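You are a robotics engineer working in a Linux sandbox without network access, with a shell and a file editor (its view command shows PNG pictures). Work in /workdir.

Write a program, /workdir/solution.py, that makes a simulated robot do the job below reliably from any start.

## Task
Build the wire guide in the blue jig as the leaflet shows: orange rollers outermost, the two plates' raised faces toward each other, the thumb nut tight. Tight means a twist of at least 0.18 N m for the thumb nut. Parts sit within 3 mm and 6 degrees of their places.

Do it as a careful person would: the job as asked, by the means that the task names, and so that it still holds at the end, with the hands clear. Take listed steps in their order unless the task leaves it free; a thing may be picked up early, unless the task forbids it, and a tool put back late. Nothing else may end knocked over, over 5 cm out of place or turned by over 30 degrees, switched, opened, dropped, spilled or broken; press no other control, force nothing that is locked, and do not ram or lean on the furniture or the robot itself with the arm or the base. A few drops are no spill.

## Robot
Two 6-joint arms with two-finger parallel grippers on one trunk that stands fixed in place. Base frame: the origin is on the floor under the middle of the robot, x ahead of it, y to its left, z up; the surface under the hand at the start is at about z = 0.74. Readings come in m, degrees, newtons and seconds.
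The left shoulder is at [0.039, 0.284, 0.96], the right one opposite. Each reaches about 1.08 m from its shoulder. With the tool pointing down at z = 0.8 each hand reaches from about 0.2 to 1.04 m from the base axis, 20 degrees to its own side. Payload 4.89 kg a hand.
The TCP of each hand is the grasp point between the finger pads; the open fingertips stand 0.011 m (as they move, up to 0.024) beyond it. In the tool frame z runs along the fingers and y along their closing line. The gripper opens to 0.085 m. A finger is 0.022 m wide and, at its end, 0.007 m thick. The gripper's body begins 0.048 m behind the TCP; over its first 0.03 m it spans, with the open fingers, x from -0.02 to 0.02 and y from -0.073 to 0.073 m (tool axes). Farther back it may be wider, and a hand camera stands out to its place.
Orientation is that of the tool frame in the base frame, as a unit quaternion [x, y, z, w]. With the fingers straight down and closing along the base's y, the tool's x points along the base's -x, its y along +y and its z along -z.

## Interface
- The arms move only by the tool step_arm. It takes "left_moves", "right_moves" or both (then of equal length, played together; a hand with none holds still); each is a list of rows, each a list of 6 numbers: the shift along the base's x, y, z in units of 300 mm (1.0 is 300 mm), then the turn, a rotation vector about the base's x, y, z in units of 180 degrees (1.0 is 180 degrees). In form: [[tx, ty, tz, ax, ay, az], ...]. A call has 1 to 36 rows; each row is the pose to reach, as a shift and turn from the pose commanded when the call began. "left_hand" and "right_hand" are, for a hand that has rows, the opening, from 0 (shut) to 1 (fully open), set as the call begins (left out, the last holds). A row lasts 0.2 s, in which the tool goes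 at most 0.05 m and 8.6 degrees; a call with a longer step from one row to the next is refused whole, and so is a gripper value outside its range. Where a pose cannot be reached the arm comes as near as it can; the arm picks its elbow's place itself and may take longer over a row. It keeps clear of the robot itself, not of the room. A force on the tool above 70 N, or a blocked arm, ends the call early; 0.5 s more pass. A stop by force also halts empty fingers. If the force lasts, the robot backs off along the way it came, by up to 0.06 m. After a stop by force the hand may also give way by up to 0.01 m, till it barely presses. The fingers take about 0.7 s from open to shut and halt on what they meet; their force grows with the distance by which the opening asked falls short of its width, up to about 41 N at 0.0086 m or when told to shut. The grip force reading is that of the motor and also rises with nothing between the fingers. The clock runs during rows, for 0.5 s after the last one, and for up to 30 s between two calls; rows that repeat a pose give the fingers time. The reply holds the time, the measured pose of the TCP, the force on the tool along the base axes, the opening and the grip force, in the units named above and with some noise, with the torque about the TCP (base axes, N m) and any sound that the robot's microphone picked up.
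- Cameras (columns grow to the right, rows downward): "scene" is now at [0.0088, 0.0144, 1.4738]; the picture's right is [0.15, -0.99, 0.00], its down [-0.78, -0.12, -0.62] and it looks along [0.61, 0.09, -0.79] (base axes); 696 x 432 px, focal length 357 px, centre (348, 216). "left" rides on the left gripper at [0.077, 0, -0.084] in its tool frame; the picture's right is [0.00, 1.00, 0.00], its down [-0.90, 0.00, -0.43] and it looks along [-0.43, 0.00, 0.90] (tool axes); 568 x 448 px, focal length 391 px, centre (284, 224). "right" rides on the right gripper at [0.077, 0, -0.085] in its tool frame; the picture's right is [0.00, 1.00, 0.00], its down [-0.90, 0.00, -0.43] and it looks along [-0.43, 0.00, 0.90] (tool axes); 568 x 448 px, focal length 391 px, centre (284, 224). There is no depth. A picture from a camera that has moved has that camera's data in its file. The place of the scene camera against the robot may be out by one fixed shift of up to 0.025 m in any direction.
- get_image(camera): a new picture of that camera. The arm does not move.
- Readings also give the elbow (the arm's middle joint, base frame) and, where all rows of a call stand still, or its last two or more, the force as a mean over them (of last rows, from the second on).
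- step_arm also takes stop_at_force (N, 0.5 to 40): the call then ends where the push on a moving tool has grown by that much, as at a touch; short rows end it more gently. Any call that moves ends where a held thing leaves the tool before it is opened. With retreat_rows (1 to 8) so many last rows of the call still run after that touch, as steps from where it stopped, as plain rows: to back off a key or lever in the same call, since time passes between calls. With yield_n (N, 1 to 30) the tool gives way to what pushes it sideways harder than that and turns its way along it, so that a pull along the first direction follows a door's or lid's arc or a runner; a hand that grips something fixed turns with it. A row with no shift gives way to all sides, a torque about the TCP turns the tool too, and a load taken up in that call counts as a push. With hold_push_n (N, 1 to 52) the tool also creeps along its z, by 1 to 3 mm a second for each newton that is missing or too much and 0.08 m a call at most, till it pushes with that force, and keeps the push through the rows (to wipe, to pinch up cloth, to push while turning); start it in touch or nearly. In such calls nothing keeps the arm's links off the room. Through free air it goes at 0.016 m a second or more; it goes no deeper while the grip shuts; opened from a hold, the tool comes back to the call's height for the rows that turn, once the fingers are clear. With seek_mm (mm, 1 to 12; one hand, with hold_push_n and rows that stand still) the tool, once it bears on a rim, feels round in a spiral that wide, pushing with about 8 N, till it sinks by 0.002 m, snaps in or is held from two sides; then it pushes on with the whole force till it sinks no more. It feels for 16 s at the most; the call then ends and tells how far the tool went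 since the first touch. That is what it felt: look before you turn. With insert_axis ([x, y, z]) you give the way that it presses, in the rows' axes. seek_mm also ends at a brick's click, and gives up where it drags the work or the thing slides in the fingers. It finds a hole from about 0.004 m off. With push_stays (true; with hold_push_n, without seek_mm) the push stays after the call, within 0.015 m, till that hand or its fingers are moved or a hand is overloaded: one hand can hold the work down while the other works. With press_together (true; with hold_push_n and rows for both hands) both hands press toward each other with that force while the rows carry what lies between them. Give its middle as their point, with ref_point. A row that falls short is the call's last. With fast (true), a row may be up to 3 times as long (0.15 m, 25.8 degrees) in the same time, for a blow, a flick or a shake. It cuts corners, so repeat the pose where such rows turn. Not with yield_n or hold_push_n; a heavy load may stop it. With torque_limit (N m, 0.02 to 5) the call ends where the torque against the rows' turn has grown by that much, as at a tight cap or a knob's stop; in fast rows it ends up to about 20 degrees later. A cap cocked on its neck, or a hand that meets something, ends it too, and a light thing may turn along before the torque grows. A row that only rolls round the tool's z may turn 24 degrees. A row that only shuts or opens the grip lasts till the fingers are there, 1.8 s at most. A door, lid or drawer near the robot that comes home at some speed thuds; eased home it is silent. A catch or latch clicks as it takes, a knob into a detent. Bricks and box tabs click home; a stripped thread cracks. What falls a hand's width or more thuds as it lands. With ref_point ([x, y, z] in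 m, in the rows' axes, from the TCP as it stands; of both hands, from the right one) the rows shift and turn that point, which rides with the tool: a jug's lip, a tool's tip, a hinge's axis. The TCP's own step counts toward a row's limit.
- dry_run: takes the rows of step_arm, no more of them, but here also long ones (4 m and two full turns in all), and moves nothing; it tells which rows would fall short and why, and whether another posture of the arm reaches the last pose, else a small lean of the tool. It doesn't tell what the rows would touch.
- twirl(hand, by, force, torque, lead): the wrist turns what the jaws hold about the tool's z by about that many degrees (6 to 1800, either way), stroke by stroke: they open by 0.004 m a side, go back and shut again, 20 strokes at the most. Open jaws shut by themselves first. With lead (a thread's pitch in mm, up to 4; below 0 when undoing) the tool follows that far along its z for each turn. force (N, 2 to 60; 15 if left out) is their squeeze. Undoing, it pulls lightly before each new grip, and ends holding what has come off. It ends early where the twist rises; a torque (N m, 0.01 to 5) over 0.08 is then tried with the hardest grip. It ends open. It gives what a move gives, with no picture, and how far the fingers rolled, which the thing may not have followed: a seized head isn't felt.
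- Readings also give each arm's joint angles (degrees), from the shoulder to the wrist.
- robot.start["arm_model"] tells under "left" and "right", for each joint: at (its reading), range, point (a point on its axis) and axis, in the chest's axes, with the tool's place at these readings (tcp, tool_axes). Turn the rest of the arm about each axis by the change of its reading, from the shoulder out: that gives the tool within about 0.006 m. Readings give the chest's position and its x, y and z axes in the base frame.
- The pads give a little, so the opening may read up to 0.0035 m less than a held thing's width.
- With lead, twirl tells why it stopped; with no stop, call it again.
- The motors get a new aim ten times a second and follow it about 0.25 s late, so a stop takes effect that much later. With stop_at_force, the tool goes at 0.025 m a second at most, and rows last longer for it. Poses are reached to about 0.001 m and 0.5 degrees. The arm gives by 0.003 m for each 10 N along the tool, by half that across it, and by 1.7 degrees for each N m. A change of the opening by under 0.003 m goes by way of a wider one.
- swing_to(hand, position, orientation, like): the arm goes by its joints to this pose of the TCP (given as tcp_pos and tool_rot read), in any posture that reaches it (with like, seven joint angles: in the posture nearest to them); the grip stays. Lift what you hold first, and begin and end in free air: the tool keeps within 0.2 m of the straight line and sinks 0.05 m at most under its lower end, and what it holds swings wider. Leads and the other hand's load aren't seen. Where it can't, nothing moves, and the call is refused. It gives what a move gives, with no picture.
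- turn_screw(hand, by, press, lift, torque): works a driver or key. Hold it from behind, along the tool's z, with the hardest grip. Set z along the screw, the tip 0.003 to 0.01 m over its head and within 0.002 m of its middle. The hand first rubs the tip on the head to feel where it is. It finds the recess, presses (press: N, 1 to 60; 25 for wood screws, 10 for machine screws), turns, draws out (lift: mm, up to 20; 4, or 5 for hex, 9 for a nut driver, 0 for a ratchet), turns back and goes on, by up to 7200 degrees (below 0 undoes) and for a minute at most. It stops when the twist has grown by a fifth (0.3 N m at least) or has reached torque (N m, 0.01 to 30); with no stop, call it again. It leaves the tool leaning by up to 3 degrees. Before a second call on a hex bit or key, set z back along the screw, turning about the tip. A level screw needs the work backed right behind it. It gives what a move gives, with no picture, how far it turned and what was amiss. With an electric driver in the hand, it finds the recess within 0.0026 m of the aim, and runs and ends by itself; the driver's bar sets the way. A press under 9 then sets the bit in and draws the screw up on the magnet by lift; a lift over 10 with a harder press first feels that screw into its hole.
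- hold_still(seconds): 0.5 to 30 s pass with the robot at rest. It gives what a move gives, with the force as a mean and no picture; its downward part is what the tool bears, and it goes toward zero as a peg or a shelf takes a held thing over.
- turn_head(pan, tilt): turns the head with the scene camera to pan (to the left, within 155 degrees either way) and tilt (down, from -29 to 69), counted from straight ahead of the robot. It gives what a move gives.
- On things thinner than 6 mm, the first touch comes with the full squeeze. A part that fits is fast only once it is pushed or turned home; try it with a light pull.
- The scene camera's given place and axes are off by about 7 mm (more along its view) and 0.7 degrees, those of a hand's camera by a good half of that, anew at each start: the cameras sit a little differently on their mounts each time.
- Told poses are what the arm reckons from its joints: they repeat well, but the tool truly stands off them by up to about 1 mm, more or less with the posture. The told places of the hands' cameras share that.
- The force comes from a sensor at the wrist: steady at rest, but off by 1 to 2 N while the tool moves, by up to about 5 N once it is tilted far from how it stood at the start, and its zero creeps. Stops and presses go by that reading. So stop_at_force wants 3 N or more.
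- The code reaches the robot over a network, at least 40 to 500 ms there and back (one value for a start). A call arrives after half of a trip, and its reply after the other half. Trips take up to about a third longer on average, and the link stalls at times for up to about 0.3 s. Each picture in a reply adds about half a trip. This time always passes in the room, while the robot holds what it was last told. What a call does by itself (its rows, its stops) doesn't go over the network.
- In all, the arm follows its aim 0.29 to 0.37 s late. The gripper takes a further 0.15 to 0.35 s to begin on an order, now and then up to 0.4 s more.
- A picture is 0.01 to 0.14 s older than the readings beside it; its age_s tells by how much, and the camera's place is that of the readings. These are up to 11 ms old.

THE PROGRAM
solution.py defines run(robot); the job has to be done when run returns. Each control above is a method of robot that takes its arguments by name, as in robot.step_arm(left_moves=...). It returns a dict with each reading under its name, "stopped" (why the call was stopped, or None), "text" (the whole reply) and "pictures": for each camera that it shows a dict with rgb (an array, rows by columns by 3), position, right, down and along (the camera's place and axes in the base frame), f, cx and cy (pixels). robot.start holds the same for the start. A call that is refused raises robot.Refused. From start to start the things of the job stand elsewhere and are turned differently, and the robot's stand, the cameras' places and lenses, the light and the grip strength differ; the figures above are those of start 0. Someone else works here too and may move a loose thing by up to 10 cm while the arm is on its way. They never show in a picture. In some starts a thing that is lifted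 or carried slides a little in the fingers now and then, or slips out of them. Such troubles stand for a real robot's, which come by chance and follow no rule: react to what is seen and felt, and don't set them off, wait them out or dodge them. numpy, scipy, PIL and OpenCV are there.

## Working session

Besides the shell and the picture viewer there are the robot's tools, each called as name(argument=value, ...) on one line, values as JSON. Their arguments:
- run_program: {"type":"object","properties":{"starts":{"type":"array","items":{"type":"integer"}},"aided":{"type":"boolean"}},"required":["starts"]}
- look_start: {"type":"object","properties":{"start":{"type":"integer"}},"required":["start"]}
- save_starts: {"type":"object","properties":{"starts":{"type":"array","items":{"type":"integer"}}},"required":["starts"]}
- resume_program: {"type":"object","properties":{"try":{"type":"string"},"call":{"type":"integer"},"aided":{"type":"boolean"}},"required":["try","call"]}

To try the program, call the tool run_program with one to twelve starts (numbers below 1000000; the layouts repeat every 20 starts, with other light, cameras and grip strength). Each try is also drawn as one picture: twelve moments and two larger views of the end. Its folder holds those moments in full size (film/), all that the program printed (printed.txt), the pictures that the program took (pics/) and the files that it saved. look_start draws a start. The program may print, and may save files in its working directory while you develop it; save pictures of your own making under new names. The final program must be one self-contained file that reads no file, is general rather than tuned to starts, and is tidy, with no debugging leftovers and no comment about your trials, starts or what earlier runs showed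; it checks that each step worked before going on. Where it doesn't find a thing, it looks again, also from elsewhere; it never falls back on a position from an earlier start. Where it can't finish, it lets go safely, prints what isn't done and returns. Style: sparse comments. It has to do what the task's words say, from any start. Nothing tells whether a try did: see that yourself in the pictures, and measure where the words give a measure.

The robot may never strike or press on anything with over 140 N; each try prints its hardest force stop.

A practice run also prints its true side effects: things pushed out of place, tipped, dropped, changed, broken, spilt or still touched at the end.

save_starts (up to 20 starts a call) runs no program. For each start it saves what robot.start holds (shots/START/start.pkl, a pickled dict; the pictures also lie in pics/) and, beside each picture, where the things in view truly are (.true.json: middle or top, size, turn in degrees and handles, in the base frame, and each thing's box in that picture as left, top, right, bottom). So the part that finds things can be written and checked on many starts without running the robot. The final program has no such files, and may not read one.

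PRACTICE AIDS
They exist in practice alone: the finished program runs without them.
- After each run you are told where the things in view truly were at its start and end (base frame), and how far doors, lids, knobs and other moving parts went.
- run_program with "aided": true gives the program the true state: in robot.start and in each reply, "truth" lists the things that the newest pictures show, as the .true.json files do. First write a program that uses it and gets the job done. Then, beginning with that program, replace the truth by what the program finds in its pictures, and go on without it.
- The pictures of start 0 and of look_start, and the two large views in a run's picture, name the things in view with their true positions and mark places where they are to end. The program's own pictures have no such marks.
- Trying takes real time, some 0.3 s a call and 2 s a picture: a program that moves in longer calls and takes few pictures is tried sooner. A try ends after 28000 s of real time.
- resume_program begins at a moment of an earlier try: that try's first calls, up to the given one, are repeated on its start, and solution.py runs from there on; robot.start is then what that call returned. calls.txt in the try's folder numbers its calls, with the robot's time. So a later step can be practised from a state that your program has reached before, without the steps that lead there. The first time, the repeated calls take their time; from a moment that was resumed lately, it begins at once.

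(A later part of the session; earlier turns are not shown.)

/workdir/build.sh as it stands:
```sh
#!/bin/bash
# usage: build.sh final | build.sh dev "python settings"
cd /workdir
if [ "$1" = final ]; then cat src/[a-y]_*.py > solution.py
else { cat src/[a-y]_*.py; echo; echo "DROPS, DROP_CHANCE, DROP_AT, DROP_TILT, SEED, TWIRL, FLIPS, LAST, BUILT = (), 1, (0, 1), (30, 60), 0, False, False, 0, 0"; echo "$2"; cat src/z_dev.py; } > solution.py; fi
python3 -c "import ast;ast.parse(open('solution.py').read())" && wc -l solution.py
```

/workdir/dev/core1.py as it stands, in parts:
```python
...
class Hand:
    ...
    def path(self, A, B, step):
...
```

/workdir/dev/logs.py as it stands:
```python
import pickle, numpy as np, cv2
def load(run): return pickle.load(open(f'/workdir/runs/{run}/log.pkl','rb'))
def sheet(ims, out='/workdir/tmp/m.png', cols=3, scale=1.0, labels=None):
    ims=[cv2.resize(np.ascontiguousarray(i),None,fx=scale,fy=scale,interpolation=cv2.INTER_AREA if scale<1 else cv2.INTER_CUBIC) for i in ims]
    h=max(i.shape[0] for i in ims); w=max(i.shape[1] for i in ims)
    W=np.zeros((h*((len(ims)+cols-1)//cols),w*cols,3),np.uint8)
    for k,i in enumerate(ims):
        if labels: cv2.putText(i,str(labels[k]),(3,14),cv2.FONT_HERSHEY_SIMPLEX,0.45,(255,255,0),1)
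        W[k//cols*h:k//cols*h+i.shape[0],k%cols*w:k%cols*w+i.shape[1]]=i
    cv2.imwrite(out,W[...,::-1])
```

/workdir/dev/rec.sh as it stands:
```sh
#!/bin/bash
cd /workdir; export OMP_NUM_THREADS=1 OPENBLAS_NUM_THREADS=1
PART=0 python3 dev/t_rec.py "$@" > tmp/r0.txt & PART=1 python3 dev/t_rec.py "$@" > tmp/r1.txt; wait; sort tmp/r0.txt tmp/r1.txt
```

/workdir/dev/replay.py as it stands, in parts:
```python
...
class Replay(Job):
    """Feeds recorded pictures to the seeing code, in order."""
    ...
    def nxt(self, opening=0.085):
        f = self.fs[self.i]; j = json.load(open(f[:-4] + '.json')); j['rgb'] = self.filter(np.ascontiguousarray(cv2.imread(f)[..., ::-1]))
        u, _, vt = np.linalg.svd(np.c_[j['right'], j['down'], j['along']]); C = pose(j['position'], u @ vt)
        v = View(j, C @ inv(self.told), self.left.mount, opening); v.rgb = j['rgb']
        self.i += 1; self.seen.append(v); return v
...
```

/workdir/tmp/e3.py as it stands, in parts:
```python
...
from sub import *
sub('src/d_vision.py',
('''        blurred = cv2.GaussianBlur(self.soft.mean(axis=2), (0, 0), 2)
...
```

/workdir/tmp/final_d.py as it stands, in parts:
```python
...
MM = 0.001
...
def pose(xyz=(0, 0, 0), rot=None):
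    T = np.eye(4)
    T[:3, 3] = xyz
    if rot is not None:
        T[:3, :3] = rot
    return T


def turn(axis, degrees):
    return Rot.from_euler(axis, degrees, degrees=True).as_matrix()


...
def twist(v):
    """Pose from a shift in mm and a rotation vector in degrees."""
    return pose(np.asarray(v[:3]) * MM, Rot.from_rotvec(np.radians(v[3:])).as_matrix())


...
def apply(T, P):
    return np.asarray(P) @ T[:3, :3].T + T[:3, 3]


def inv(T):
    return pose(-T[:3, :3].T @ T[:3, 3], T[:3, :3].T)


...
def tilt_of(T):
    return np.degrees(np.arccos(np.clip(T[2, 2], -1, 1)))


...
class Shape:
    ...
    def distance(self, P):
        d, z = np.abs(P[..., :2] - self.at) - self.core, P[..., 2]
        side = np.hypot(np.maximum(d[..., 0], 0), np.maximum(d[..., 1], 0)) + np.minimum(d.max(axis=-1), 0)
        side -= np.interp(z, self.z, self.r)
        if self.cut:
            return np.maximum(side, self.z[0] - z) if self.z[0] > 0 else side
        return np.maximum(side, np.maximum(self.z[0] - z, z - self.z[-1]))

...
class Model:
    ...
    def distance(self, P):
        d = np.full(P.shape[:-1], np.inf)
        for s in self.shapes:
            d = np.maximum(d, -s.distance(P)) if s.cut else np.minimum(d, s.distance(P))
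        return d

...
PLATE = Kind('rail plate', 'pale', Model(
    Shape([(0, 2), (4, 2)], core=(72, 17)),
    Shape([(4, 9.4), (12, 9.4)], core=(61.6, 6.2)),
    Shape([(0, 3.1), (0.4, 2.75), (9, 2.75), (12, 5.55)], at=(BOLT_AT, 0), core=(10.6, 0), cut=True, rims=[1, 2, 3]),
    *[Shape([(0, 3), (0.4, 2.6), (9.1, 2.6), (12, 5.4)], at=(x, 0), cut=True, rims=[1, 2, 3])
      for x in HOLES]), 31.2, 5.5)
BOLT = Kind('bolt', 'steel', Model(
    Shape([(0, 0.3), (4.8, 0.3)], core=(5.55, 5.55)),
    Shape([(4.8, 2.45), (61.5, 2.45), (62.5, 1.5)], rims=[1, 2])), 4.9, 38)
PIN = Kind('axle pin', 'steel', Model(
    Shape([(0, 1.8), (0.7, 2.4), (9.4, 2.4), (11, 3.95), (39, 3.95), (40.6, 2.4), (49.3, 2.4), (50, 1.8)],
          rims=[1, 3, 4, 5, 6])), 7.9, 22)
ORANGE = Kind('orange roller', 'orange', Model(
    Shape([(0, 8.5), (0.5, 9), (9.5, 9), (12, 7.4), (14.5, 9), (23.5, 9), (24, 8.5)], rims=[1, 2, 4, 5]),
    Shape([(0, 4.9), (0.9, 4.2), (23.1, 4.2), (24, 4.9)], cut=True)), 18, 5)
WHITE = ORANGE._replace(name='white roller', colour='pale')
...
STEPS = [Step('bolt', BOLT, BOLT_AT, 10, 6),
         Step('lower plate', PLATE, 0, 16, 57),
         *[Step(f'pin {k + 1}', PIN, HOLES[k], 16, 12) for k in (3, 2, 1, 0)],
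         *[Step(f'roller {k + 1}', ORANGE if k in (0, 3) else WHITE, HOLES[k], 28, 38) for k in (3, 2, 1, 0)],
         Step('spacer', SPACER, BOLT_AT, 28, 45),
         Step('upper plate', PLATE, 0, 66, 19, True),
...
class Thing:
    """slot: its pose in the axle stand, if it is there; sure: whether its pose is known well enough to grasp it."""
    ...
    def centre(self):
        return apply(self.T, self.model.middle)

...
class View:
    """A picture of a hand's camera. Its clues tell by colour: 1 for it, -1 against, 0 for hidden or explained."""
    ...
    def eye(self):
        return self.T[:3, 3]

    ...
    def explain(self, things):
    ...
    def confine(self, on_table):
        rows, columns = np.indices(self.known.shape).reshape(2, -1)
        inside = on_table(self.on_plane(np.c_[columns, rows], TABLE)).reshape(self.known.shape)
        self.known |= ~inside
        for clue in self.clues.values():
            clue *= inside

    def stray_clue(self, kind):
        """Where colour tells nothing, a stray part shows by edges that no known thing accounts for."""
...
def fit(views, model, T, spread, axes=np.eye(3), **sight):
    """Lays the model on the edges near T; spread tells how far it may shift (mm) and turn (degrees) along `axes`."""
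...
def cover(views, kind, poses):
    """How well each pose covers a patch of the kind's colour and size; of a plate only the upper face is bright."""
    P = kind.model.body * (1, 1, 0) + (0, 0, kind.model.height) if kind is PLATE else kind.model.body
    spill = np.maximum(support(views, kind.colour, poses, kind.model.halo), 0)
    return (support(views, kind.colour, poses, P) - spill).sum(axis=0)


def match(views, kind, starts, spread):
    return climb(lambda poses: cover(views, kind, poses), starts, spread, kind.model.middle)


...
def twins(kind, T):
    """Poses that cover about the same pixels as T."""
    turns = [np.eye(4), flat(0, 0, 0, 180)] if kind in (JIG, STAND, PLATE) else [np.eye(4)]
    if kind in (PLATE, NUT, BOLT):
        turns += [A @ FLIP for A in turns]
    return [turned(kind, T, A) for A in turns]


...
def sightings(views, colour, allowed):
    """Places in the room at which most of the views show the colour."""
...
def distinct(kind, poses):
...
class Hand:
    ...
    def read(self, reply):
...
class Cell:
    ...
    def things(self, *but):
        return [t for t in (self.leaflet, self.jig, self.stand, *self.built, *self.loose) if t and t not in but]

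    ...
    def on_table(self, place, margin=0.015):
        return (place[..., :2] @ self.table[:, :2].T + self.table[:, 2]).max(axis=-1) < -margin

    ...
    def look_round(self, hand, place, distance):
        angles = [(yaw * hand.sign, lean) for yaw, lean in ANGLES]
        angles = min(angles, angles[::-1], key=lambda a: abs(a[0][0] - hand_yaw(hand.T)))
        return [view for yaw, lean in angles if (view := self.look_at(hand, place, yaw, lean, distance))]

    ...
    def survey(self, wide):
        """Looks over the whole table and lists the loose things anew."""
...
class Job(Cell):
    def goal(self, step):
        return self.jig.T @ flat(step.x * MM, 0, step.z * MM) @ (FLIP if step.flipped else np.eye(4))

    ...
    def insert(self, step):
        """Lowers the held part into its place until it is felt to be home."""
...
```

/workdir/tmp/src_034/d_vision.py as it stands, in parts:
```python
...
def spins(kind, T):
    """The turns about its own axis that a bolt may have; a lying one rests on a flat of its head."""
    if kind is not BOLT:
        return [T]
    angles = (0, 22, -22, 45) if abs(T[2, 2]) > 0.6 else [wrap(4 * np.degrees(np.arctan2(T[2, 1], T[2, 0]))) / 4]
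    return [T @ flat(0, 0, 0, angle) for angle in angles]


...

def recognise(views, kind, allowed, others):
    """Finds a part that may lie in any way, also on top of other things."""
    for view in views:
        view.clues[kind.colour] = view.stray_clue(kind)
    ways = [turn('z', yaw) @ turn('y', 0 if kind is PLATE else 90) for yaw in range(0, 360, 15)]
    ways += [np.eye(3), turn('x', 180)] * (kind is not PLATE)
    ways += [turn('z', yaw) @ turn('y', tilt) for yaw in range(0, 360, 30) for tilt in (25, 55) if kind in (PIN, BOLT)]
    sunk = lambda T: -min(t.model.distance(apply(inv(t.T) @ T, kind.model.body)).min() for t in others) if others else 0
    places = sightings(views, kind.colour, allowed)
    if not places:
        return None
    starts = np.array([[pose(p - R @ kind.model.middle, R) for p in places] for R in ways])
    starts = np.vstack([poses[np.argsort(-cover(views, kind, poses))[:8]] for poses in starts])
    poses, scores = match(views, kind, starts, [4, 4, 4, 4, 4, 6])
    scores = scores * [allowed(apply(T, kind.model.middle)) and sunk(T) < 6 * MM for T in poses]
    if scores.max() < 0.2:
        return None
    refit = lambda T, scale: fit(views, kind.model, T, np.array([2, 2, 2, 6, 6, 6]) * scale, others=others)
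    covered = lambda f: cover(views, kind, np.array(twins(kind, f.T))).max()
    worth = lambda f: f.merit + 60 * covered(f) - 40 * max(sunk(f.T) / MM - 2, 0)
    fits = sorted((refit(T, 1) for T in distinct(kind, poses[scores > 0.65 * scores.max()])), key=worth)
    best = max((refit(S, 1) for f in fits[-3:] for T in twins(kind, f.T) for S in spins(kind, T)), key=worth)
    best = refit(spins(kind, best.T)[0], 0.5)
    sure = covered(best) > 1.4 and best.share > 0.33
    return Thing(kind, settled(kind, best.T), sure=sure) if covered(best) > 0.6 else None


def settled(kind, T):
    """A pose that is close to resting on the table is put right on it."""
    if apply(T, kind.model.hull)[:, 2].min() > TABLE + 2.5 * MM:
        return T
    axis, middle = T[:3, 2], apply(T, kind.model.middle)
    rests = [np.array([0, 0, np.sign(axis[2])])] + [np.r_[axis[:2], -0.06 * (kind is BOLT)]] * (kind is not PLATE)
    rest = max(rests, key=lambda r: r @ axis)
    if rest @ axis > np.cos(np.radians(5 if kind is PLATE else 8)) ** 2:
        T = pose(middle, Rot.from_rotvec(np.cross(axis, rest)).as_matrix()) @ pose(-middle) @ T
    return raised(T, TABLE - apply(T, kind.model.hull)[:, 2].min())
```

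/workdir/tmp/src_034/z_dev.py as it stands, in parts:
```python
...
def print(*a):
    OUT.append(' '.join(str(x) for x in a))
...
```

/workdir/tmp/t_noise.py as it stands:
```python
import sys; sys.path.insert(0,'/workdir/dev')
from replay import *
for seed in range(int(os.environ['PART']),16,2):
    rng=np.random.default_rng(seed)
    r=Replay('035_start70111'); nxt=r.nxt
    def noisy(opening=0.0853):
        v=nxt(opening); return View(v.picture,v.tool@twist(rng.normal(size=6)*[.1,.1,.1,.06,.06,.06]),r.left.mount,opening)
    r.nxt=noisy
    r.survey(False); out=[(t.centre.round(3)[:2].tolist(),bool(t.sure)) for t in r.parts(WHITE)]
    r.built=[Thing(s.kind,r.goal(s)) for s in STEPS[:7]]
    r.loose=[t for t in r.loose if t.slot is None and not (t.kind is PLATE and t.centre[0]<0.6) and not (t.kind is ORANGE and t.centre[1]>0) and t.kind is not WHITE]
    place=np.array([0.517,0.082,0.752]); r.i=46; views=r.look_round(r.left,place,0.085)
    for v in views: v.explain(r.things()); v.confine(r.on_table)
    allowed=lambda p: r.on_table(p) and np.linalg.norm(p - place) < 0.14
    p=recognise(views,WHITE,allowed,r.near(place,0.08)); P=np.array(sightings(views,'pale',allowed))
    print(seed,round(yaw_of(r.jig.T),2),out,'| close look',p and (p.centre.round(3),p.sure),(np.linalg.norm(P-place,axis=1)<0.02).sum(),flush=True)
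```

```bash
cd /workdir && cat > tmp/t_where.py <<'EOF'
import sys; sys.path.insert(0,'/workdir/dev')
from replay import *
def trace(views, kind, allowed, others, truth):
    d=lambda T: np.linalg.norm(apply(T,kind.model.middle)-truth)*1000
    for view in views:
        view.clues[kind.colour] = view.stray_clue(kind)
    ways = [turn('z', yaw) @ turn('y', 0 if kind is PLATE else 90) for yaw in range(0, 360, 15)]
    ways += [np.eye(3), turn('x', 180)] * (kind is not PLATE)
    sunk = lambda T: -min(t.model.distance(apply(inv(t.T) @ T, kind.model.body)).min() for t in others) if others else 0
    places = sightings(views, kind.colour, allowed)
    starts = np.array([[pose(p - R @ kind.model.middle, R) for p in places] for R in ways])
    starts = np.vstack([poses[np.argsort(-cover(views, kind, poses))[:8]] for poses in starts])
    print('  starts near', sum(d(T)<20 for T in starts), 'of', len(starts))
    poses, scores = match(views, kind, starts, [4, 4, 4, 4, 4, 6])
    scores = scores * [allowed(apply(T, kind.model.middle)) and sunk(T) < 6 * MM for T in poses]
    near=np.array([d(T)<20 for T in poses])
    print('  best score near %.2f, far %.2f'%(scores[near].max() if near.any() else -9, scores[~near].max() if (~near).any() else -9))
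    cand=distinct(kind, poses[scores > 0.65 * scores.max()])
    refit = lambda T, scale: fit(views, kind.model, T, np.array([2, 2, 2, 6, 6, 6]) * scale, others=others)
    covered = lambda f: cover(views, kind, np.array(twins(kind, f.T))).max()
    worth = lambda f: f.merit + 60 * covered(f) - 40 * max(sunk(f.T) / MM - 2, 0)
    for T in cand:
        f=refit(T,1); print('    d %.0f c %s tilt %.0f cover %.2f share %.2f merit %.0f worth %.0f'%(d(f.T),apply(f.T,kind.model.middle).round(3),tilt_of(f.T),covered(f),f.share,f.merit,worth(f)))
for seed in map(int,sys.argv[1:]):
    rng=np.random.default_rng(seed)
    r=Replay('035_start70111'); nxt=r.nxt
    def noisy(opening=0.0853):
        v=nxt(opening); return View(v.picture,v.tool@twist(rng.normal(size=6)*[.1,.1,.1,.06,.06,.06]),r.left.mount,opening)
    r.nxt=noisy
    r.survey(False)
    r.built=[Thing(s.kind,r.goal(s)) for s in STEPS[:7]]
    r.loose=[t for t in r.loose if t.slot is None and not (t.kind is PLATE and t.centre[0]<0.6) and not (t.kind is ORANGE and t.centre[1]>0) and t.kind is not WHITE]
    place=np.array([0.517,0.082,0.752]); r.i=46; views=r.look_round(r.left,place,0.085)
    for v in views: v.explain(r.things()); v.confine(r.on_table)
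    allowed=lambda p: r.on_table(p) and np.linalg.norm(p - place) < 0.14
    print('seed',seed); trace(views,WHITE,allowed,r.near(place,0.08),place)
EOF
export OMP_NUM_THREADS=1 OPENBLAS_NUM_THREADS=1; cat dev/ns.py; cat dev/pics.py | head -20; (PART=0 python3 tmp/t_noise.py > tmp/n0.txt & PART=1 python3 tmp/t_noise.py > tmp/n1.txt; wait); sort -n tmp/n0.txt tmp/n1.txt
```

```text
import sys, glob, os, time; sys.path.insert(0,'/workdir/dev')
from logs import *
for f in sorted(glob.glob(os.environ.get('SRC','/workdir/src')+'/[a-y]_*.py')): exec(compile(open(f).read(), f, 'exec'))
def mk(e, mount=None):
    v=View(e['pic'],e['tool'],e['mount'] if mount is None else mount,e['opening']); v.rgb=np.ascontiguousarray(e['pic']['rgb']); return v
def crop(v,P,r,scale=4,draw=None):
    c=v.project(np.array(P)); M=np.array([[scale,0,r*scale-c[0]*scale],[0,scale,r*scale-c[1]*scale]])
    im=cv2.warpAffine(v.rgb,M,(int(2*r*scale),int(2*r*scale)),flags=cv2.INTER_CUBIC)
    if draw is not None:
        for q in v.project(draw)@M[:,:2].T+M[:,2]: cv2.circle(im,tuple(np.round(q).astype(int)),1,(0,255,0),-1)
    return im
NAME={'square head bolt':BOLT,'rail plate':PLATE,'axle pin':PIN,'orange roller':ORANGE,'white roller':WHITE,'spacer':SPACER,'thumb nut':NUT,'axle stand':STAND,'leaflet':LEAFLET}
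def paint(v):
    im=(v.rgb*0.5).astype(np.uint8)
    for c,col in dict(red=(255,0,0),orange=(255,140,0),yellow=(255,255,0),blue=(0,80,255),pale=(0,255,255)).items():
        im[v.clues[c]>0.3]=col
    im[v.clues['pale']==0]//=2
    return im
KINDS={k.name:k for k in (LEAFLET,JIG,STAND,PLATE,BOLT,PIN,ORANGE,WHITE,SPACER,NUT)}
def load2(run):
    L=load(run)
    for e in L:
        if e['pic']['rgb'].ndim<3: e['pic']['rgb']=cv2.imdecode(e['pic']['rgb'],cv2.IMREAD_COLOR)
    return L
def things_of(e): return [Thing(KINDS[n],T,sure=s) for n,T,s in e['things']]
def overlay(v,pairs,scale=1):
    im=cv2.resize(v.rgb,None,fx=scale,fy=scale,interpolation=cv2.INTER_CUBIC)
    for m,T in pairs:
        P=m.hull if isinstance(m,Easel) else v.visible_edges(m,T,margin=2)[0]
        for q in (v.project(apply(T,P))+0.5)*scale-0.5:
            if abs(q).max()<5000: cv2.circle(im,tuple(np.round(q).astype(int)),0 if scale<2 else 1,(0,255,0),-1)
    return im
from ns import *
import json
NOMINAL=pose((0.077,0,-0.084),(lambda u:u[0]@u[2])(np.linalg.svd(np.c_[(0,1,0),(-0.9,0,-0.43),(-0.43,0,0.9)])))
def files(run,side='left'):
    return sorted(glob.glob(f'/workdir/runs/{run}/pics/*_{side}.png'),key=lambda f:int(f.split('/')[-1].split('_')[0]))
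def view_of(f,opening=0.085):
    j=json.load(open(f[:-4]+'.json')); j['rgb']=np.ascontiguousarray(cv2.imread(f)[...,::-1])
    u,_,vt=np.linalg.svd(np.c_[j['right'],j['down'],j['along']]); C=pose(j['position'],u@vt)
    v=View(j,C@inv(NOMINAL),NOMINAL,opening); v.rgb=j['rgb']; return v
0 -90.06 [([0.516, 0.083], True), ([0.501, -0.055], True)] | close look (array([0.517, 0.083, 0.752]), np.True_) 54
1 -89.89 [([0.516, 0.083], True), ([0.5, -0.054], True)] | close look (array([0.516, 0.083, 0.752]), np.True_) 53
2 -89.71 [([0.5, -0.054], True), ([0.516, 0.084], True)] | close look (array([0.591, 0.143, 0.765]), np.False_) 37
3 -89.68 [([0.5, -0.053], True), ([0.515, 0.084], True)] | close look (array([0.516, 0.082, 0.752]), np.True_) 46
4 -90.77 [([0.499, -0.058], True), ([0.516, 0.079], True)] | close look (array([0.622, 0.04 , 0.754]), np.False_) 38
5 -90.5 [([0.515, 0.081], True), ([0.501, -0.056], True)] | close look (array([0.516, 0.083, 0.752]), np.True_) 46
6 -90.31 [([0.515, 0.082], True), ([0.498, -0.055], True)] | close look (array([0.516, 0.083, 0.752]), np.True_) 46
7 -90.23 [([0.517, 0.081], True), ([0.501, -0.056], True)] | close look (array([0.516, 0.083, 0.752]), np.True_) 48
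8 -90.52 [([0.515, 0.08], True), ([0.5, -0.057], True)] | close look (array([0.516, 0.083, 0.752]), np.True_) 44
9 -90.84 [([0.513, 0.08], True), ([0.501, -0.058], True)] | close look (array([0.516, 0.083, 0.752]), np.True_) 42
10 -90.19 [([0.501, -0.055], True), ([0.516, 0.083], True)] | close look (array([0.516, 0.083, 0.752]), np.True_) 45
11 -90.64 [([0.514, 0.08], True), ([0.499, -0.057], True)] | close look (array([0.516, 0.083, 0.752]), np.True_) 43
12 -90.45 [([0.515, 0.081], True), ([0.499, -0.056], True)] | close look (array([0.517, 0.083, 0.752]), np.True_) 42
13 -90.14 [([0.516, 0.082], True), ([0.5, -0.055], True)] | close look (array([0.516, 0.083, 0.752]), np.True_) 48
14 -90.15 [([0.5, -0.055], True), ([0.516, 0.082], True)] | close look (array([0.516, 0.083, 0.752]), np.True_) 51
15 -90.02 [([0.515, 0.082], True), ([0.499, -0.055], True)] | close look (array([0.516, 0.082, 0.752]), np.True_) 50
```

```bash
cd /workdir && export OMP_NUM_THREADS=1 OPENBLAS_NUM_THREADS=1; (python3 tmp/t_where.py 2 0 > tmp/n0.txt & python3 tmp/t_where.py 4 > tmp/n1.txt; wait); cat tmp/n0.txt tmp/n1.txt
```

```text
seed 2
  starts near 0 of 208
  best score near -9.00, far 2.31
    d 94 c [0.586 0.143 0.767] tilt 103 cover 1.79 share 0.27 merit -43 worth 1
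    d 103 c [0.598 0.142 0.774] tilt 91 cover 1.31 share 0.17 merit -79 worth -38
    d 95 c [0.594 0.137 0.761] tilt 96 cover 1.87 share 0.25 merit -30 worth -118
    d 95 c [0.595 0.137 0.757] tilt 87 cover 1.52 share 0.28 merit -10 worth -157
    d 94 c [0.592 0.136 0.762] tilt 71 cover 1.82 share 0.19 merit -48 worth -123
    d 91 c [0.59  0.134 0.765] tilt 93 cover 1.74 share 0.15 merit -83 worth -66
    d 97 c [0.592 0.143 0.765] tilt 96 cover 1.69 share 0.18 merit -60 worth -10
    d 91 c [0.585 0.141 0.764] tilt 94 cover 1.35 share 0.27 merit -39 worth -94
    d 97 c [0.594 0.139 0.763] tilt 79 cover 1.65 share 0.24 merit -42 worth -107
    d 110 c [0.604 0.146 0.77 ] tilt 93 cover 0.84 share 0.20 merit -48 worth -76
    d 92 c [0.585 0.142 0.762] tilt 85 cover 1.19 share 0.26 merit -41 worth -119
    d 101 c [0.599 0.139 0.763] tilt 83 cover 2.11 share 0.22 merit -48 worth 3
    d 104 c [0.591 0.149 0.781] tilt 78 cover 0.99 share 0.20 merit -77 worth -17
    d 92 c [0.584 0.145 0.763] tilt 90 cover 1.09 share 0.26 merit -42 worth -102
    d 107 c [0.596 0.149 0.776] tilt 70 cover 0.86 share 0.22 merit -72 worth -58
    d 105 c [0.599 0.146 0.771] tilt 78 cover 1.48 share 0.22 merit -75 worth -60
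seed 0
  starts near 1 of 208
  best score near 2.89, far 1.89
    d 1 c [0.517 0.083 0.753] tilt 180 cover 2.76 share 0.82 merit 296 worth 462
    d 97 c [0.597 0.136 0.759] tilt 97 cover 1.33 share 0.27 merit -15 worth -112
    d 93 c [0.593 0.132 0.77 ] tilt 20 cover 1.43 share 0.21 merit -59 worth -26
    d 94 c [0.591 0.137 0.767] tilt 93 cover 1.54 share 0.17 merit -77 worth -63
seed 4
  starts near 0 of 208
  best score near -9.00, far 3.11
    d 125 c [0.631 0.033 0.739] tilt 16 cover 2.57 share 0.18 merit -79 worth 75
    d 126 c [0.632 0.032 0.734] tilt 97 cover 2.52 share 0.16 merit -84 worth 68
    d 120 c [0.628 0.038 0.741] tilt 7 cover 2.74 share 0.13 merit -107 worth 58
    d 118 c [0.626 0.038 0.742] tilt 99 cover 2.40 share 0.14 merit -104 worth 40
    d 123 c [0.628 0.032 0.735] tilt 83 cover 1.96 share 0.17 merit -66 worth 52
    d 128 c [0.633 0.032 0.733] tilt 85 cover 2.34 share 0.19 merit -64 worth 76
    d 122 c [0.63  0.039 0.741] tilt 103 cover 2.69 share 0.13 merit -109 worth 53
    d 113 c [0.622 0.04  0.748] tilt 9 cover 2.50 share 0.21 merit -65 worth 85
    d 116 c [0.624 0.039 0.741] tilt 107 cover 2.45 share 0.16 merit -90 worth 57
    d 125 c [0.631 0.034 0.735] tilt 93 cover 2.52 share 0.13 merit -92 worth 59
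    d 125 c [0.631 0.033 0.738] tilt 164 cover 2.03 share 0.18 merit -79 worth 43
    d 123 c [0.628 0.033 0.735] tilt 77 cover 2.08 share 0.16 merit -73 worth 52
    d 118 c [0.626 0.038 0.744] tilt 98 cover 2.44 share 0.17 merit -84 worth 62
    d 127 c [0.634 0.034 0.736] tilt 87 cover 2.43 share 0.17 merit -70 worth 75
    d 114 c [0.623 0.04  0.747] tilt 169 cover 2.06 share 0.20 merit -60 worth 63
    d 125 c [0.63  0.031 0.733] tilt 86 cover 2.22 share 0.20 merit -53 worth 80
```

```bash
cd /workdir && ls tmp/rec_*.pkl && time dev/rec.sh 017 > tmp/rec_base.txt; cat tmp/rec_base.txt | cut -c1-170
```

```text
tmp/rec_012.pkl
tmp/rec_016.pkl
tmp/rec_017.pkl
017_start0#15 rail plate v4: z 0.746 tilt 0 d 3 -> sure True cover 3.5 tilt 0 at 4 err 0.5 (10.0s)
017_start0#19 rail plate v4: z 0.746 tilt 180 d 1 -> sure True cover 3.9 tilt 180 at 0 err 0.9 (8.0s)
017_start0#47 axle pin v4: z 0.785 tilt 0 d 2 -> sure True cover 3.4 tilt 0 at 2 err 0.7 (3.7s)
017_start10#103 axle pin v4: z 0.744 tilt 90 d 0 -> sure True cover 4.0 tilt 90 at 1 err 0.6 (4.5s)
017_start10#20 bolt v3: z 0.791 tilt 0 d 474 -> sure True cover 2.2 tilt 93 at 27 err 476.3 (2.0s)
017_start10#24 bolt v4: z 0.791 tilt 0 d 476 -> sure True cover 2.8 tilt 93 at 52 err 465.9 (2.3s)
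017_start10#48 bolt v4: z 0.791 tilt 0 d 1 -> sure True cover 3.1 tilt 0 at 2 err 1.2 (4.4s)
017_start10#56 rail plate v4: z 0.746 tilt 180 d 1 -> sure True cover 3.9 tilt 180 at 1 err 0.1 (8.0s)
017_start10#60 rail plate v4: z 0.746 tilt 0 d 1 -> sure True cover 3.4 tilt 0 at 1 err 0.4 (8.5s)
017_start10#76 axle pin v4: z 0.767 tilt 103 d 9 -> sure True cover 3.4 tilt 103 at 10 err 0.6 (3.6s)
017_start10#81 axle pin v4: z 0.744 tilt 90 d 1 -> sure True cover 3.9 tilt 90 at 1 err 0.6 (2.5s)
017_start11#116 axle pin v4: z 0.786 tilt 25 d 155 (2.3s)
017_start11#15 rail plate v4: z 0.746 tilt 0 d 2 -> sure True cover 3.4 tilt 0 at 3 err 0.5 (8.7s)
017_start11#19 rail plate v4: z 0.746 tilt 180 d 2 -> sure True cover 3.9 tilt 180 at 2 err 0.2 (9.2s)
017_start11#39 axle pin v4: z 0.744 tilt 90 d 2 -> sure True cover 3.9 tilt 90 at 2 err 0.3 (3.4s)
017_start11#57 axle pin v4: z 0.744 tilt 90 d 1 -> sure True cover 3.2 tilt 90 at 1 err 0.3 (3.9s)
017_start11#62 axle pin v4: z 0.744 tilt 90 d 1 -> sure True cover 3.9 tilt 90 at 1 err 0.2 (2.3s)
017_start11#80 axle pin v2: z 0.786 tilt 25 d 550 (0.2s)
017_start11#82 axle pin v4: z 0.786 tilt 25 d 539 (0.4s)
017_start11#86 axle pin v4: z 0.786 tilt 25 d 309 -> sure False cover 0.6 tilt 53 at 138 err 172.7 (1.7s)
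017_start11#90 axle pin v4: z 0.786 tilt 25 d 26 -> sure True cover 1.7 tilt 25 at 25 err 0.7 (3.4s)
017_start13#15 rail plate v4: z 0.746 tilt 180 d 2 -> sure True cover 3.9 tilt 180 at 2 err 0.5 (9.0s)
017_start13#19 rail plate v4: z 0.746 tilt 0 d 1 -> sure True cover 3.3 tilt 0 at 2 err 0.1 (8.7s)
017_start13#39 axle pin v4: z 0.744 tilt 90 d 1 -> sure True cover 3.9 tilt 90 at 2 err 0.6 (2.0s)
017_start13#57 axle pin v4: z 0.744 tilt 90 d 3 -> sure True cover 3.7 tilt 90 at 3 err 0.4 (4.9s)
017_start13#62 axle pin v4: z 0.744 tilt 90 d 0 -> sure True cover 3.9 tilt 90 at 0 err 0.3 (2.0s)
017_start13#87 axle pin v4: z 0.781 tilt 180 d 7 -> sure False cover 1.2 tilt 4 at 8 err 1.9 (4.1s)
017_start15#112 axle pin v4: z 0.744 tilt 90 d 1 -> sure True cover 3.9 tilt 90 at 1 err 0.3 (3.2s)
017_start15#20 bolt v4: z 0.744 tilt 94 d 5 -> sure True cover 3.4 tilt 93 at 5 err 1.0 (4.3s)
017_start15#34 rail plate v4: z 0.746 tilt 180 d 1 -> sure True cover 3.9 tilt 180 at 1 err 0.7 (13.4s)
017_start15#38 rail plate v4: z 0.746 tilt 0 d 1 -> sure True cover 3.4 tilt 0 at 1 err 0.1 (15.1s)
017_start15#54 axle pin v4: z 0.744 tilt 90 d 13 -> sure True cover 3.9 tilt 90 at 13 err 0.2 (3.5s)
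017_start15#59 axle pin v4: z 0.744 tilt 90 d 1 -> sure True cover 3.9 tilt 90 at 1 err 0.5 (2.0s)
017_start15#81 axle pin v4: z 0.744 tilt 90 d 4 -> sure True cover 3.9 tilt 90 at 4 err 0.3 (3.7s)
017_start18#20 bolt v4: z 0.755 tilt 116 d 2 -> sure True cover 2.9 tilt 116 at 3 err 0.7 (3.0s)
017_start19#108 rail plate v4: z 0.746 tilt 180 d 0 -> sure True cover 3.9 tilt 180 at 0 err 0.3 (9.2s)
017_start19#112 rail plate v4: z 0.746 tilt 0 d 0 -> sure True cover 3.2 tilt 0 at 0 err 0.3 (8.5s)
017_start19#128 axle pin v4: z 0.744 tilt 90 d 1 -> sure True cover 3.9 tilt 90 at 1 err 0.8 (3.3s)
017_start19#146 axle pin v4: z 0.744 tilt 90 d 1 -> sure True cover 3.9 tilt 90 at 2 err 0.7 (3.2s)
017_start19#164 axle pin v4: z 0.744 tilt 90 d 1 -> sure True cover 3.6 tilt 90 at 1 err 0.5 (3.7s)
017_start19#169 axle pin v4: z 0.744 tilt 90 d 0 -> sure True cover 3.9 tilt 90 at 0 err 0.4 (1.8s)
017_start19#20 bolt v4: z 0.744 tilt 94 d 1 -> sure True cover 3.0 tilt 93 at 1 err 1.3 (3.3s)
017_start19#46 bolt v4: z 0.783 tilt 18 d 1 -> sure True cover 2.1 tilt 18 at 1 err 0.6 (4.5s)
017_start19#72 bolt v4: z 0.763 tilt 94 d 1 -> sure True cover 3.2 tilt 90 at 5 err 5.4 (2.5s)
017_start19#77 bolt v4: z 0.744 tilt 94 d 6 -> sure True cover 3.7 tilt 93 at 5 err 1.2 (2.1s)
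017_start19#99 bolt v4: z 0.744 tilt 94 d 2 -> sure True cover 3.9 tilt 93 at 2 err 0.5 (3.2s)
017_start5#113 bolt v4: z 0.744 tilt 94 d 1 -> sure True cover 3.9 tilt 93 at 1 err 0.7 (2.6s)
017_start5#122 rail plate v4: z 0.746 tilt 180 d 1 -> sure True cover 3.9 tilt 180 at 0 err 0.7 (8.3s)
017_start5#126 rail plate v4: z 0.746 tilt 0 d 0 -> sure True cover 3.2 tilt 0 at 0 err 0.4 (10.3s)
017_start5#142 axle pin v4: z 0.764 tilt 91 d 1 -> sure True cover 3.8 tilt 91 at 1 err 1.1 (3.6s)
017_start5#164 axle pin v4: z 0.744 tilt 90 d 1 -> sure True cover 3.8 tilt 90 at 0 err 0.8 (3.4s)
017_start5#169 axle pin v4: z 0.744 tilt 90 d 0 -> sure True cover 4.0 tilt 90 at 1 err 0.7 (2.3s)
017_start5#191 axle pin v4: z 0.744 tilt 90 d 1 -> sure True cover 3.3 tilt 90 at 1 err 0.4 (3.8s)
017_start5#37 bolt v4: z 0.787 tilt 0 d 1 -> sure True cover 3.6 tilt 0 at 1 err 0.6 (6.8s)
017_start5#61 bolt v4: z 0.744 tilt 94 d 2 -> sure True cover 3.8 tilt 93 at 2 err 0.8 (4.0s)
017_start5#65 bolt v4: z 0.744 tilt 94 d 593 (2.9s)
017_start5#91 bolt v4: z 0.744 tilt 94 d 4 -> sure True cover 3.9 tilt 94 at 4 err 1.8 (2.3s)
017_start8#126 bolt v4: z 0.762 tilt 90 d 2 -> sure True cover 2.8 tilt 91 at 2 err 0.7 (2.6s)
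017_start8#145 rail plate v4: z 0.746 tilt 0 d 0 -> sure True cover 3.3 tilt 0 at 0 err 0.1 (8.6s)
017_start8#149 rail plate v4: z 0.746 tilt 180 d 0 -> sure True cover 3.9 tilt 180 at 0 err 0.3 (8.0s)
017_start8#165 axle pin v4: z 0.744 tilt 90 d 14 -> sure True cover 3.8 tilt 90 at 14 err 0.6 (4.2s)
017_start8#170 axle pin v4: z 0.744 tilt 90 d 0 -> sure True cover 3.9 tilt 90 at 0 err 0.3 (2.0s)
017_start8#188 axle pin v4: z 0.764 tilt 90 d 2 -> sure True cover 3.9 tilt 91 at 3 err 0.6 (4.4s)
017_start8#20 bolt v4: z 0.763 tilt 94 d 6 -> sure True cover 2.8 tilt 94 at 6 err 1.2 (2.3s)
017_start8#210 axle pin v4: z 0.753 tilt 115 d 3 -> sure True cover 3.9 tilt 116 at 3 err 0.8 (2.8s)
017_start8#25 bolt v4: z 0.763 tilt 94 d 1 -> sure True cover 2.8 tilt 94 at 1 err 1.2 (2.6s)
017_start8#35 bolt v4: z 0.744 tilt 94 d 4 -> sure True cover 3.8 tilt 94 at 4 err 1.2 (1.6s)
real	2m42.324s
user	4m29.786s
sys	0m2.139s
```

```bash
cd /workdir && python3 - <<'EOF'
p='src/d_vision.py'; s=open(p).read()
a=s.index('def recognise('); b=s.index('def settled(')
new='''def sunk(kind, T, others):
    """How deep the part would stick in other things."""
    return max([-t.model.distance(apply(inv(t.T) @ T, kind.model.body)).min() for t in others], default=0)


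def likely_poses(views, kind, allowed, others):
    """The ways of lying in which the part best covers its clue."""
    ways = [turn('z', yaw) @ turn('y', 0 if kind is PLATE else 90) for yaw in range(0, 360, 15)]
    ways += [np.eye(3), turn('x', 180)] * (kind is not PLATE)
    ways += [turn('z', yaw) @ turn('y', tilt) for yaw in range(0, 360, 30) for tilt in (25, 55) if kind in (PIN, BOLT)]
    places = sightings(views, kind.colour, allowed)
    if not places:
        return []
    starts = np.array([[pose(p - R @ kind.model.middle, R) for p in places] for R in ways])
    starts = np.vstack([poses[np.argsort(-cover(views, kind, poses))[:8]] for poses in starts])
    poses, scores = match(views, kind, starts, [4, 4, 4, 4, 4, 6])
    scores = scores * [allowed(apply(T, kind.model.middle)) and sunk(kind, T, others) < 6 * MM for T in poses]
    return distinct(kind, poses[scores > max(0.65 * scores.max(), 0.2)])


def recognise(views, kind, allowed, others):
    """Finds a part that may lie in any way, also on top of other things."""
    for view in views:
        view.clues[kind.colour] = view.stray_clue(kind)
    refit = lambda T, scale: fit(views, kind.model, T, np.array([2, 2, 2, 6, 6, 6]) * scale, others=others)
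    covered = lambda f: cover(views, kind, np.array(twins(kind, f.T))).max()
    worth = lambda f: f.merit + 60 * covered(f) - 40 * max(sunk(kind, f.T, others) / MM - 2, 0)
    found = []
    # A weak match may be clutter that has drawn the search away from the part, so the search goes on elsewhere.
    elsewhere = lambda p: all(np.linalg.norm(p - apply(f.T, kind.model.middle)) > 0.04 for f in found) and allowed(p)
    while len(found) < 3 and not any(f.share > 0.5 and covered(f) > 1.4 for f in found):
        fits = sorted((refit(T, 1) for T in likely_poses(views, kind, elsewhere, others)), key=worth)
        if not fits:
            break
        best = max((refit(S, 1) for f in fits[-3:] for T in twins(kind, f.T) for S in spins(kind, T)), key=worth)
        found.append(refit(spins(kind, best.T)[0], 0.5))
    best = max((f for f in found if covered(f) > 0.6), key=worth, default=None)
    return best and Thing(kind, settled(kind, best.T), sure=covered(best) > 1.4 and best.share > 0.33)


'''
open(p,'w').write(s[:a]+new+s[b:])
EOF
awk 'length>120' src/*.py; export OMP_NUM_THREADS=1 OPENBLAS_NUM_THREADS=1; (PART=0 python3 tmp/t_noise.py > tmp/n0.txt & PART=1 python3 tmp/t_noise.py > tmp/n1.txt; wait); sort -n tmp/n0.txt tmp/n1.txt; dev/rec.sh 017 > tmp/rec_new.txt; diff <(sed 's/ ([0-9.]*s)//' tmp/rec_base.txt) <(sed 's/ ([0-9.]*s)//' tmp/rec_new.txt)
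```

```text
        if f.f_code.co_name in ('survey', 'find_stand', 'calibrate', 'examine', 'pick', 'check_hold', 'in_place', 'put', 'tighten', 'set_down'): n.append(f.f_code.co_name)
        st = dict(robot.start); st['pictures'] = {s: robot.get_image(camera=s)['pictures'][s] for s in ('left', 'right')}
        LOG.append(dict(tag=_caller(), pic=small, tool=self.T, mount=self.mount, opening=self.opening, side=self.side, truth=S['truth'], step=len(j.built),
        return f"{t.kind.name} {t.centre.round(3)} tilt {tilt_of(t.T):.0f}/{u['tilt']} err {((t.centre - u['centre']) * 1000).round(1)}"
    wrap_method(Cell, 'calibrate', lambda j, r, h, t: print(f'  cal {h.side} #{len(LOG)}', r[0][:3, 3].round(4), round(yaw_of(r[0]), 2), len(r[1])))
    wrap_method(Cell, 'survey', lambda j, r, k: print(f'  survey #{len(LOG)}', k, [f"{t.kind.name}{'' if t.sure else '? ' + str(t.centre.round(3))}" if t.slot is None else round(t.slot[0, 3] / MM) for t in j.loose]))
    wrap_method(Job, 'pick', lambda j, r, h, t, g, o: print(f'  pick {h.side} {r} yaw {hand_yaw(g.T):.0f} lean {np.degrees(np.arcsin(-g.T[2, 0])):.0f} slack {(o - g.width) * 1000:.0f} width {h.opening * 1000:.1f}'))
    wrap_method(Job, 'check_hold', lambda j, r, h: print(f'  hold #{len(LOG)}', 'same' if h.held is S['held'] else 'SLID ' + str(((h.held - S['held'])[:3, 3] * 1000).round(1)), err(h.part)), hold_before)
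    wrap_method(Job, 'insert', lambda j, r, s: print(f'  insert {s.name}: short {(j.left.part.T[2, 3] - j.goal(s)[2, 3]) * 1000:.1f} side {((j.left.part.T[:2, 3] - j.goal(s)[:2, 3]) * 1000).round(1)} t={S["t"]:.0f} real={time.time() - S["t0"]:.0f}'))
    wrap_method(Job, 'set_down', lambda j, r, h: print(f'  set down {h.side} at {h.T[:3, 3].round(3)} yaw {hand_yaw(h.T):.0f} lean {np.degrees(np.arcsin(-h.T[2, 0])):.0f}'))
    wrap_method(Job, 'slide', lambda j, r, t: print(f'  slide to {t.centre.round(3)}'), lambda j, t: print(f'  slide {t.kind.name} from {t.centre.round(3)}'))
        extra = [l for l in reply['text'].split('\n') if not l.startswith(('t:', 'left', 'right', 'chest', 'head', 'stopped', 'truth'))]
        if reply is not robot.start and (extra or (stop and 'changed by as much' not in stop)): print('    >', stop, str(extra)[:300])
            S['dry'] = len(LOG); print('    dry', self.side, len(poses), self.T[:3, 3].round(2), round(hand_yaw(self.T)), T[:3, 3].round(2), round(hand_yaw(T)), repr(text[:420]))
        rng = np.random.default_rng(int(abs(robot.start['pictures']['left']['rgb'].astype(int).sum())) + SEED); done = set()
            T = mid[min(len(mid) - 1, int(f * len(mid)))]; T = raised(T, max(h.T[2, 3], goal[2, 3]) - T[2, 3] + rng.uniform(0, 0.02))
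            h.play([pose(d * s + (0, 0, 0.02 * s)) @ h.T for s in (0.1, 0.35, 0.7, 1)], h.width + 0.02); h.grip(0); h.way = w
    wrap_method(Hand, 'take', lambda h, r, t, G, w: h.side == 'right' and print(f'  take right {r} {h.opening * 1000:.1f} of {w * 1000:.1f} at {h.T[:3, 3].round(3)}'))
0 -90.06 [([0.516, 0.083], True), ([0.501, -0.055], True)] | close look (array([0.517, 0.083, 0.752]), np.True_) 54
1 -89.89 [([0.516, 0.083], True), ([0.5, -0.054], True)] | close look (array([0.516, 0.083, 0.752]), np.True_) 53
2 -89.71 [([0.5, -0.054], True), ([0.516, 0.084], True)] | close look (array([0.516, 0.083, 0.752]), np.True_) 37
3 -89.68 [([0.5, -0.053], True), ([0.515, 0.084], True)] | close look (array([0.516, 0.082, 0.752]), np.True_) 46
4 -90.77 [([0.499, -0.058], True), ([0.516, 0.079], True)] | close look (array([0.517, 0.083, 0.752]), np.True_) 38
5 -90.5 [([0.515, 0.081], True), ([0.501, -0.056], True)] | close look (array([0.516, 0.083, 0.752]), np.True_) 46
6 -90.31 [([0.515, 0.082], True), ([0.498, -0.055], True)] | close look (array([0.516, 0.083, 0.752]), np.True_) 46
7 -90.23 [([0.517, 0.081], True), ([0.501, -0.056], True)] | close look (array([0.516, 0.083, 0.752]), np.True_) 48
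8 -90.52 [([0.515, 0.08], True), ([0.5, -0.057], True)] | close look (array([0.516, 0.083, 0.752]), np.True_) 44
9 -90.84 [([0.513, 0.08], True), ([0.501, -0.058], True)] | close look (array([0.516, 0.083, 0.752]), np.True_) 42
10 -90.19 [([0.501, -0.055], True), ([0.516, 0.083], True)] | close look (array([0.516, 0.083, 0.752]), np.True_) 45
11 -90.64 [([0.514, 0.08], True), ([0.499, -0.057], True)] | close look (array([0.516, 0.083, 0.752]), np.True_) 43
12 -90.45 [([0.515, 0.081], True), ([0.499, -0.056], True)] | close look (array([0.517, 0.083, 0.752]), np.True_) 42
13 -90.14 [([0.516, 0.082], True), ([0.5, -0.055], True)] | close look (array([0.516, 0.083, 0.752]), np.True_) 48
14 -90.15 [([0.5, -0.055], True), ([0.516, 0.082], True)] | close look (array([0.516, 0.083, 0.752]), np.True_) 51
15 -90.02 [([0.515, 0.082], True), ([0.499, -0.055], True)] | close look (array([0.516, 0.082, 0.752]), np.True_) 50
```

```bash
cd /workdir && python3 - <<'EOF'
p='src/d_vision.py'; s=open(p).read()
old=s[s.index("    found = []\n    # A weak match"):s.index('def settled(')]
new='''    sure = lambda f, least=0.33: f.share > least and covered(f) > 1.4
    found = []
    # A weak match may be clutter that has drawn the search away from the part, so the search goes on elsewhere.
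    elsewhere = lambda p: all(np.linalg.norm(p - apply(f.T, kind.model.middle)) > 0.04 for f in found) and allowed(p)
    while len(found) < 3 and not any(sure(f, 0.5) for f in found):
        fits = sorted((refit(T, 1) for T in likely_poses(views, kind, elsewhere, others)), key=worth)
        if not fits:
            break
        best = max((refit(S, 1) for f in fits[-3:] for T in twins(kind, f.T) for S in spins(kind, T)), key=worth)
        found.append(refit(spins(kind, best.T)[0], 0.5))
    best = max((f for f in found if covered(f) > 0.6), key=lambda f: (sure(f), worth(f)), default=None)
    return best and Thing(kind, settled(kind, best.T), sure=sure(best))


'''
open(p,'w').write(s.replace(old,new))
EOF
export OMP_NUM_THREADS=1 OPENBLAS_NUM_THREADS=1
dev/rec.sh 017 > tmp/rec_new.txt; diff <(sed 's/ ([0-9.]*s)//' tmp/rec_base.txt) <(sed 's/ ([0-9.]*s)//' tmp/rec_new.txt) && echo unchanged
./build.sh final && awk 'length>120' solution.py | wc -l && cp solution.py tmp/final_e.py && cp -r src tmp/src_036; ls runs | sed 's/.*start//' | sort -un | tr '\n' ' '
```

```text
unchanged
1442 solution.py
0
0 1 2 3 4 5 6 7 8 9 10 11 12 13 14 15 16 17 18 19 1000 1001 1002 1003 1004 1005 1006 1007 1008 1009 1010 1011 1012 1013 1014 1015 1016 1017 1018 1019 2000 2002 2003 2005 2007 2008 2009 2012 2017 2018 3001 3004 3006 3010 3011 3013 3014 3015 3016 3019 13585 41000 41002 41003 41005 41007 41008 41009 41012 41017 41018 52341 63454 70101 70104 70106 70110 70111 70113 70115 70116 70119 81237 92463 
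```

```bash
cd /workdir && export OMP_NUM_THREADS=1 OPENBLAS_NUM_THREADS=1; for n in 016 012; do SRC=/workdir/tmp/src_034 dev/rec.sh $n > tmp/rb_$n.txt 2>&1; dev/rec.sh $n > tmp/rn_$n.txt 2>&1; wc -l tmp/rn_$n.txt; diff <(sed 's/ ([0-9.]*s)//' tmp/rb_$n.txt) <(sed 's/ ([0-9.]*s)//' tmp/rn_$n.txt) | cut -c1-170; done
```

```text
Still running in the background as job /tmp/bash_jobs.1000/dc55dbd4c246 (pid 11677).
```

```bash
cat /tmp/bash_jobs.1000/dc55dbd4c246/stdout /tmp/bash_jobs.1000/dc55dbd4c246/stderr
```

```text
101 tmp/rn_016.txt
7c7
< 012_start13#54 axle pin v2: z 0.772 tilt 90 d 0 -> sure False cover 0.9 tilt 26 at 11 err 10.9
---
> 012_start13#54 axle pin v2: z 0.772 tilt 90 d 0 -> sure False cover 0.8 tilt 30 at 131 err 131.0
49c49
< 016_start0#174 axle pin v1: z 0.785 tilt 0 d 553
---
> 016_start0#174 axle pin v1: z 0.785 tilt 0 d 553 -> sure False cover 0.9 tilt 112 at 107 err 511.2
80c80
< 016_start18#87 bolt v3: z 0.755 tilt 115 d 639
---
> 016_start18#87 bolt v3: z 0.755 tilt 115 d 639 -> sure False cover 0.6 tilt 82 at 106 err 548.0
22 tmp/rn_012.txt
5c5
<   File "/workdir/tmp/src_034/d_vision.py", line 84, in confine
---
>   File "/workdir/src/d_vision.py", line 84, in confine
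16c16
<   File "/workdir/tmp/src_034/d_vision.py", line 84, in confine
---
>   File "/workdir/src/d_vision.py", line 84, in confine
```

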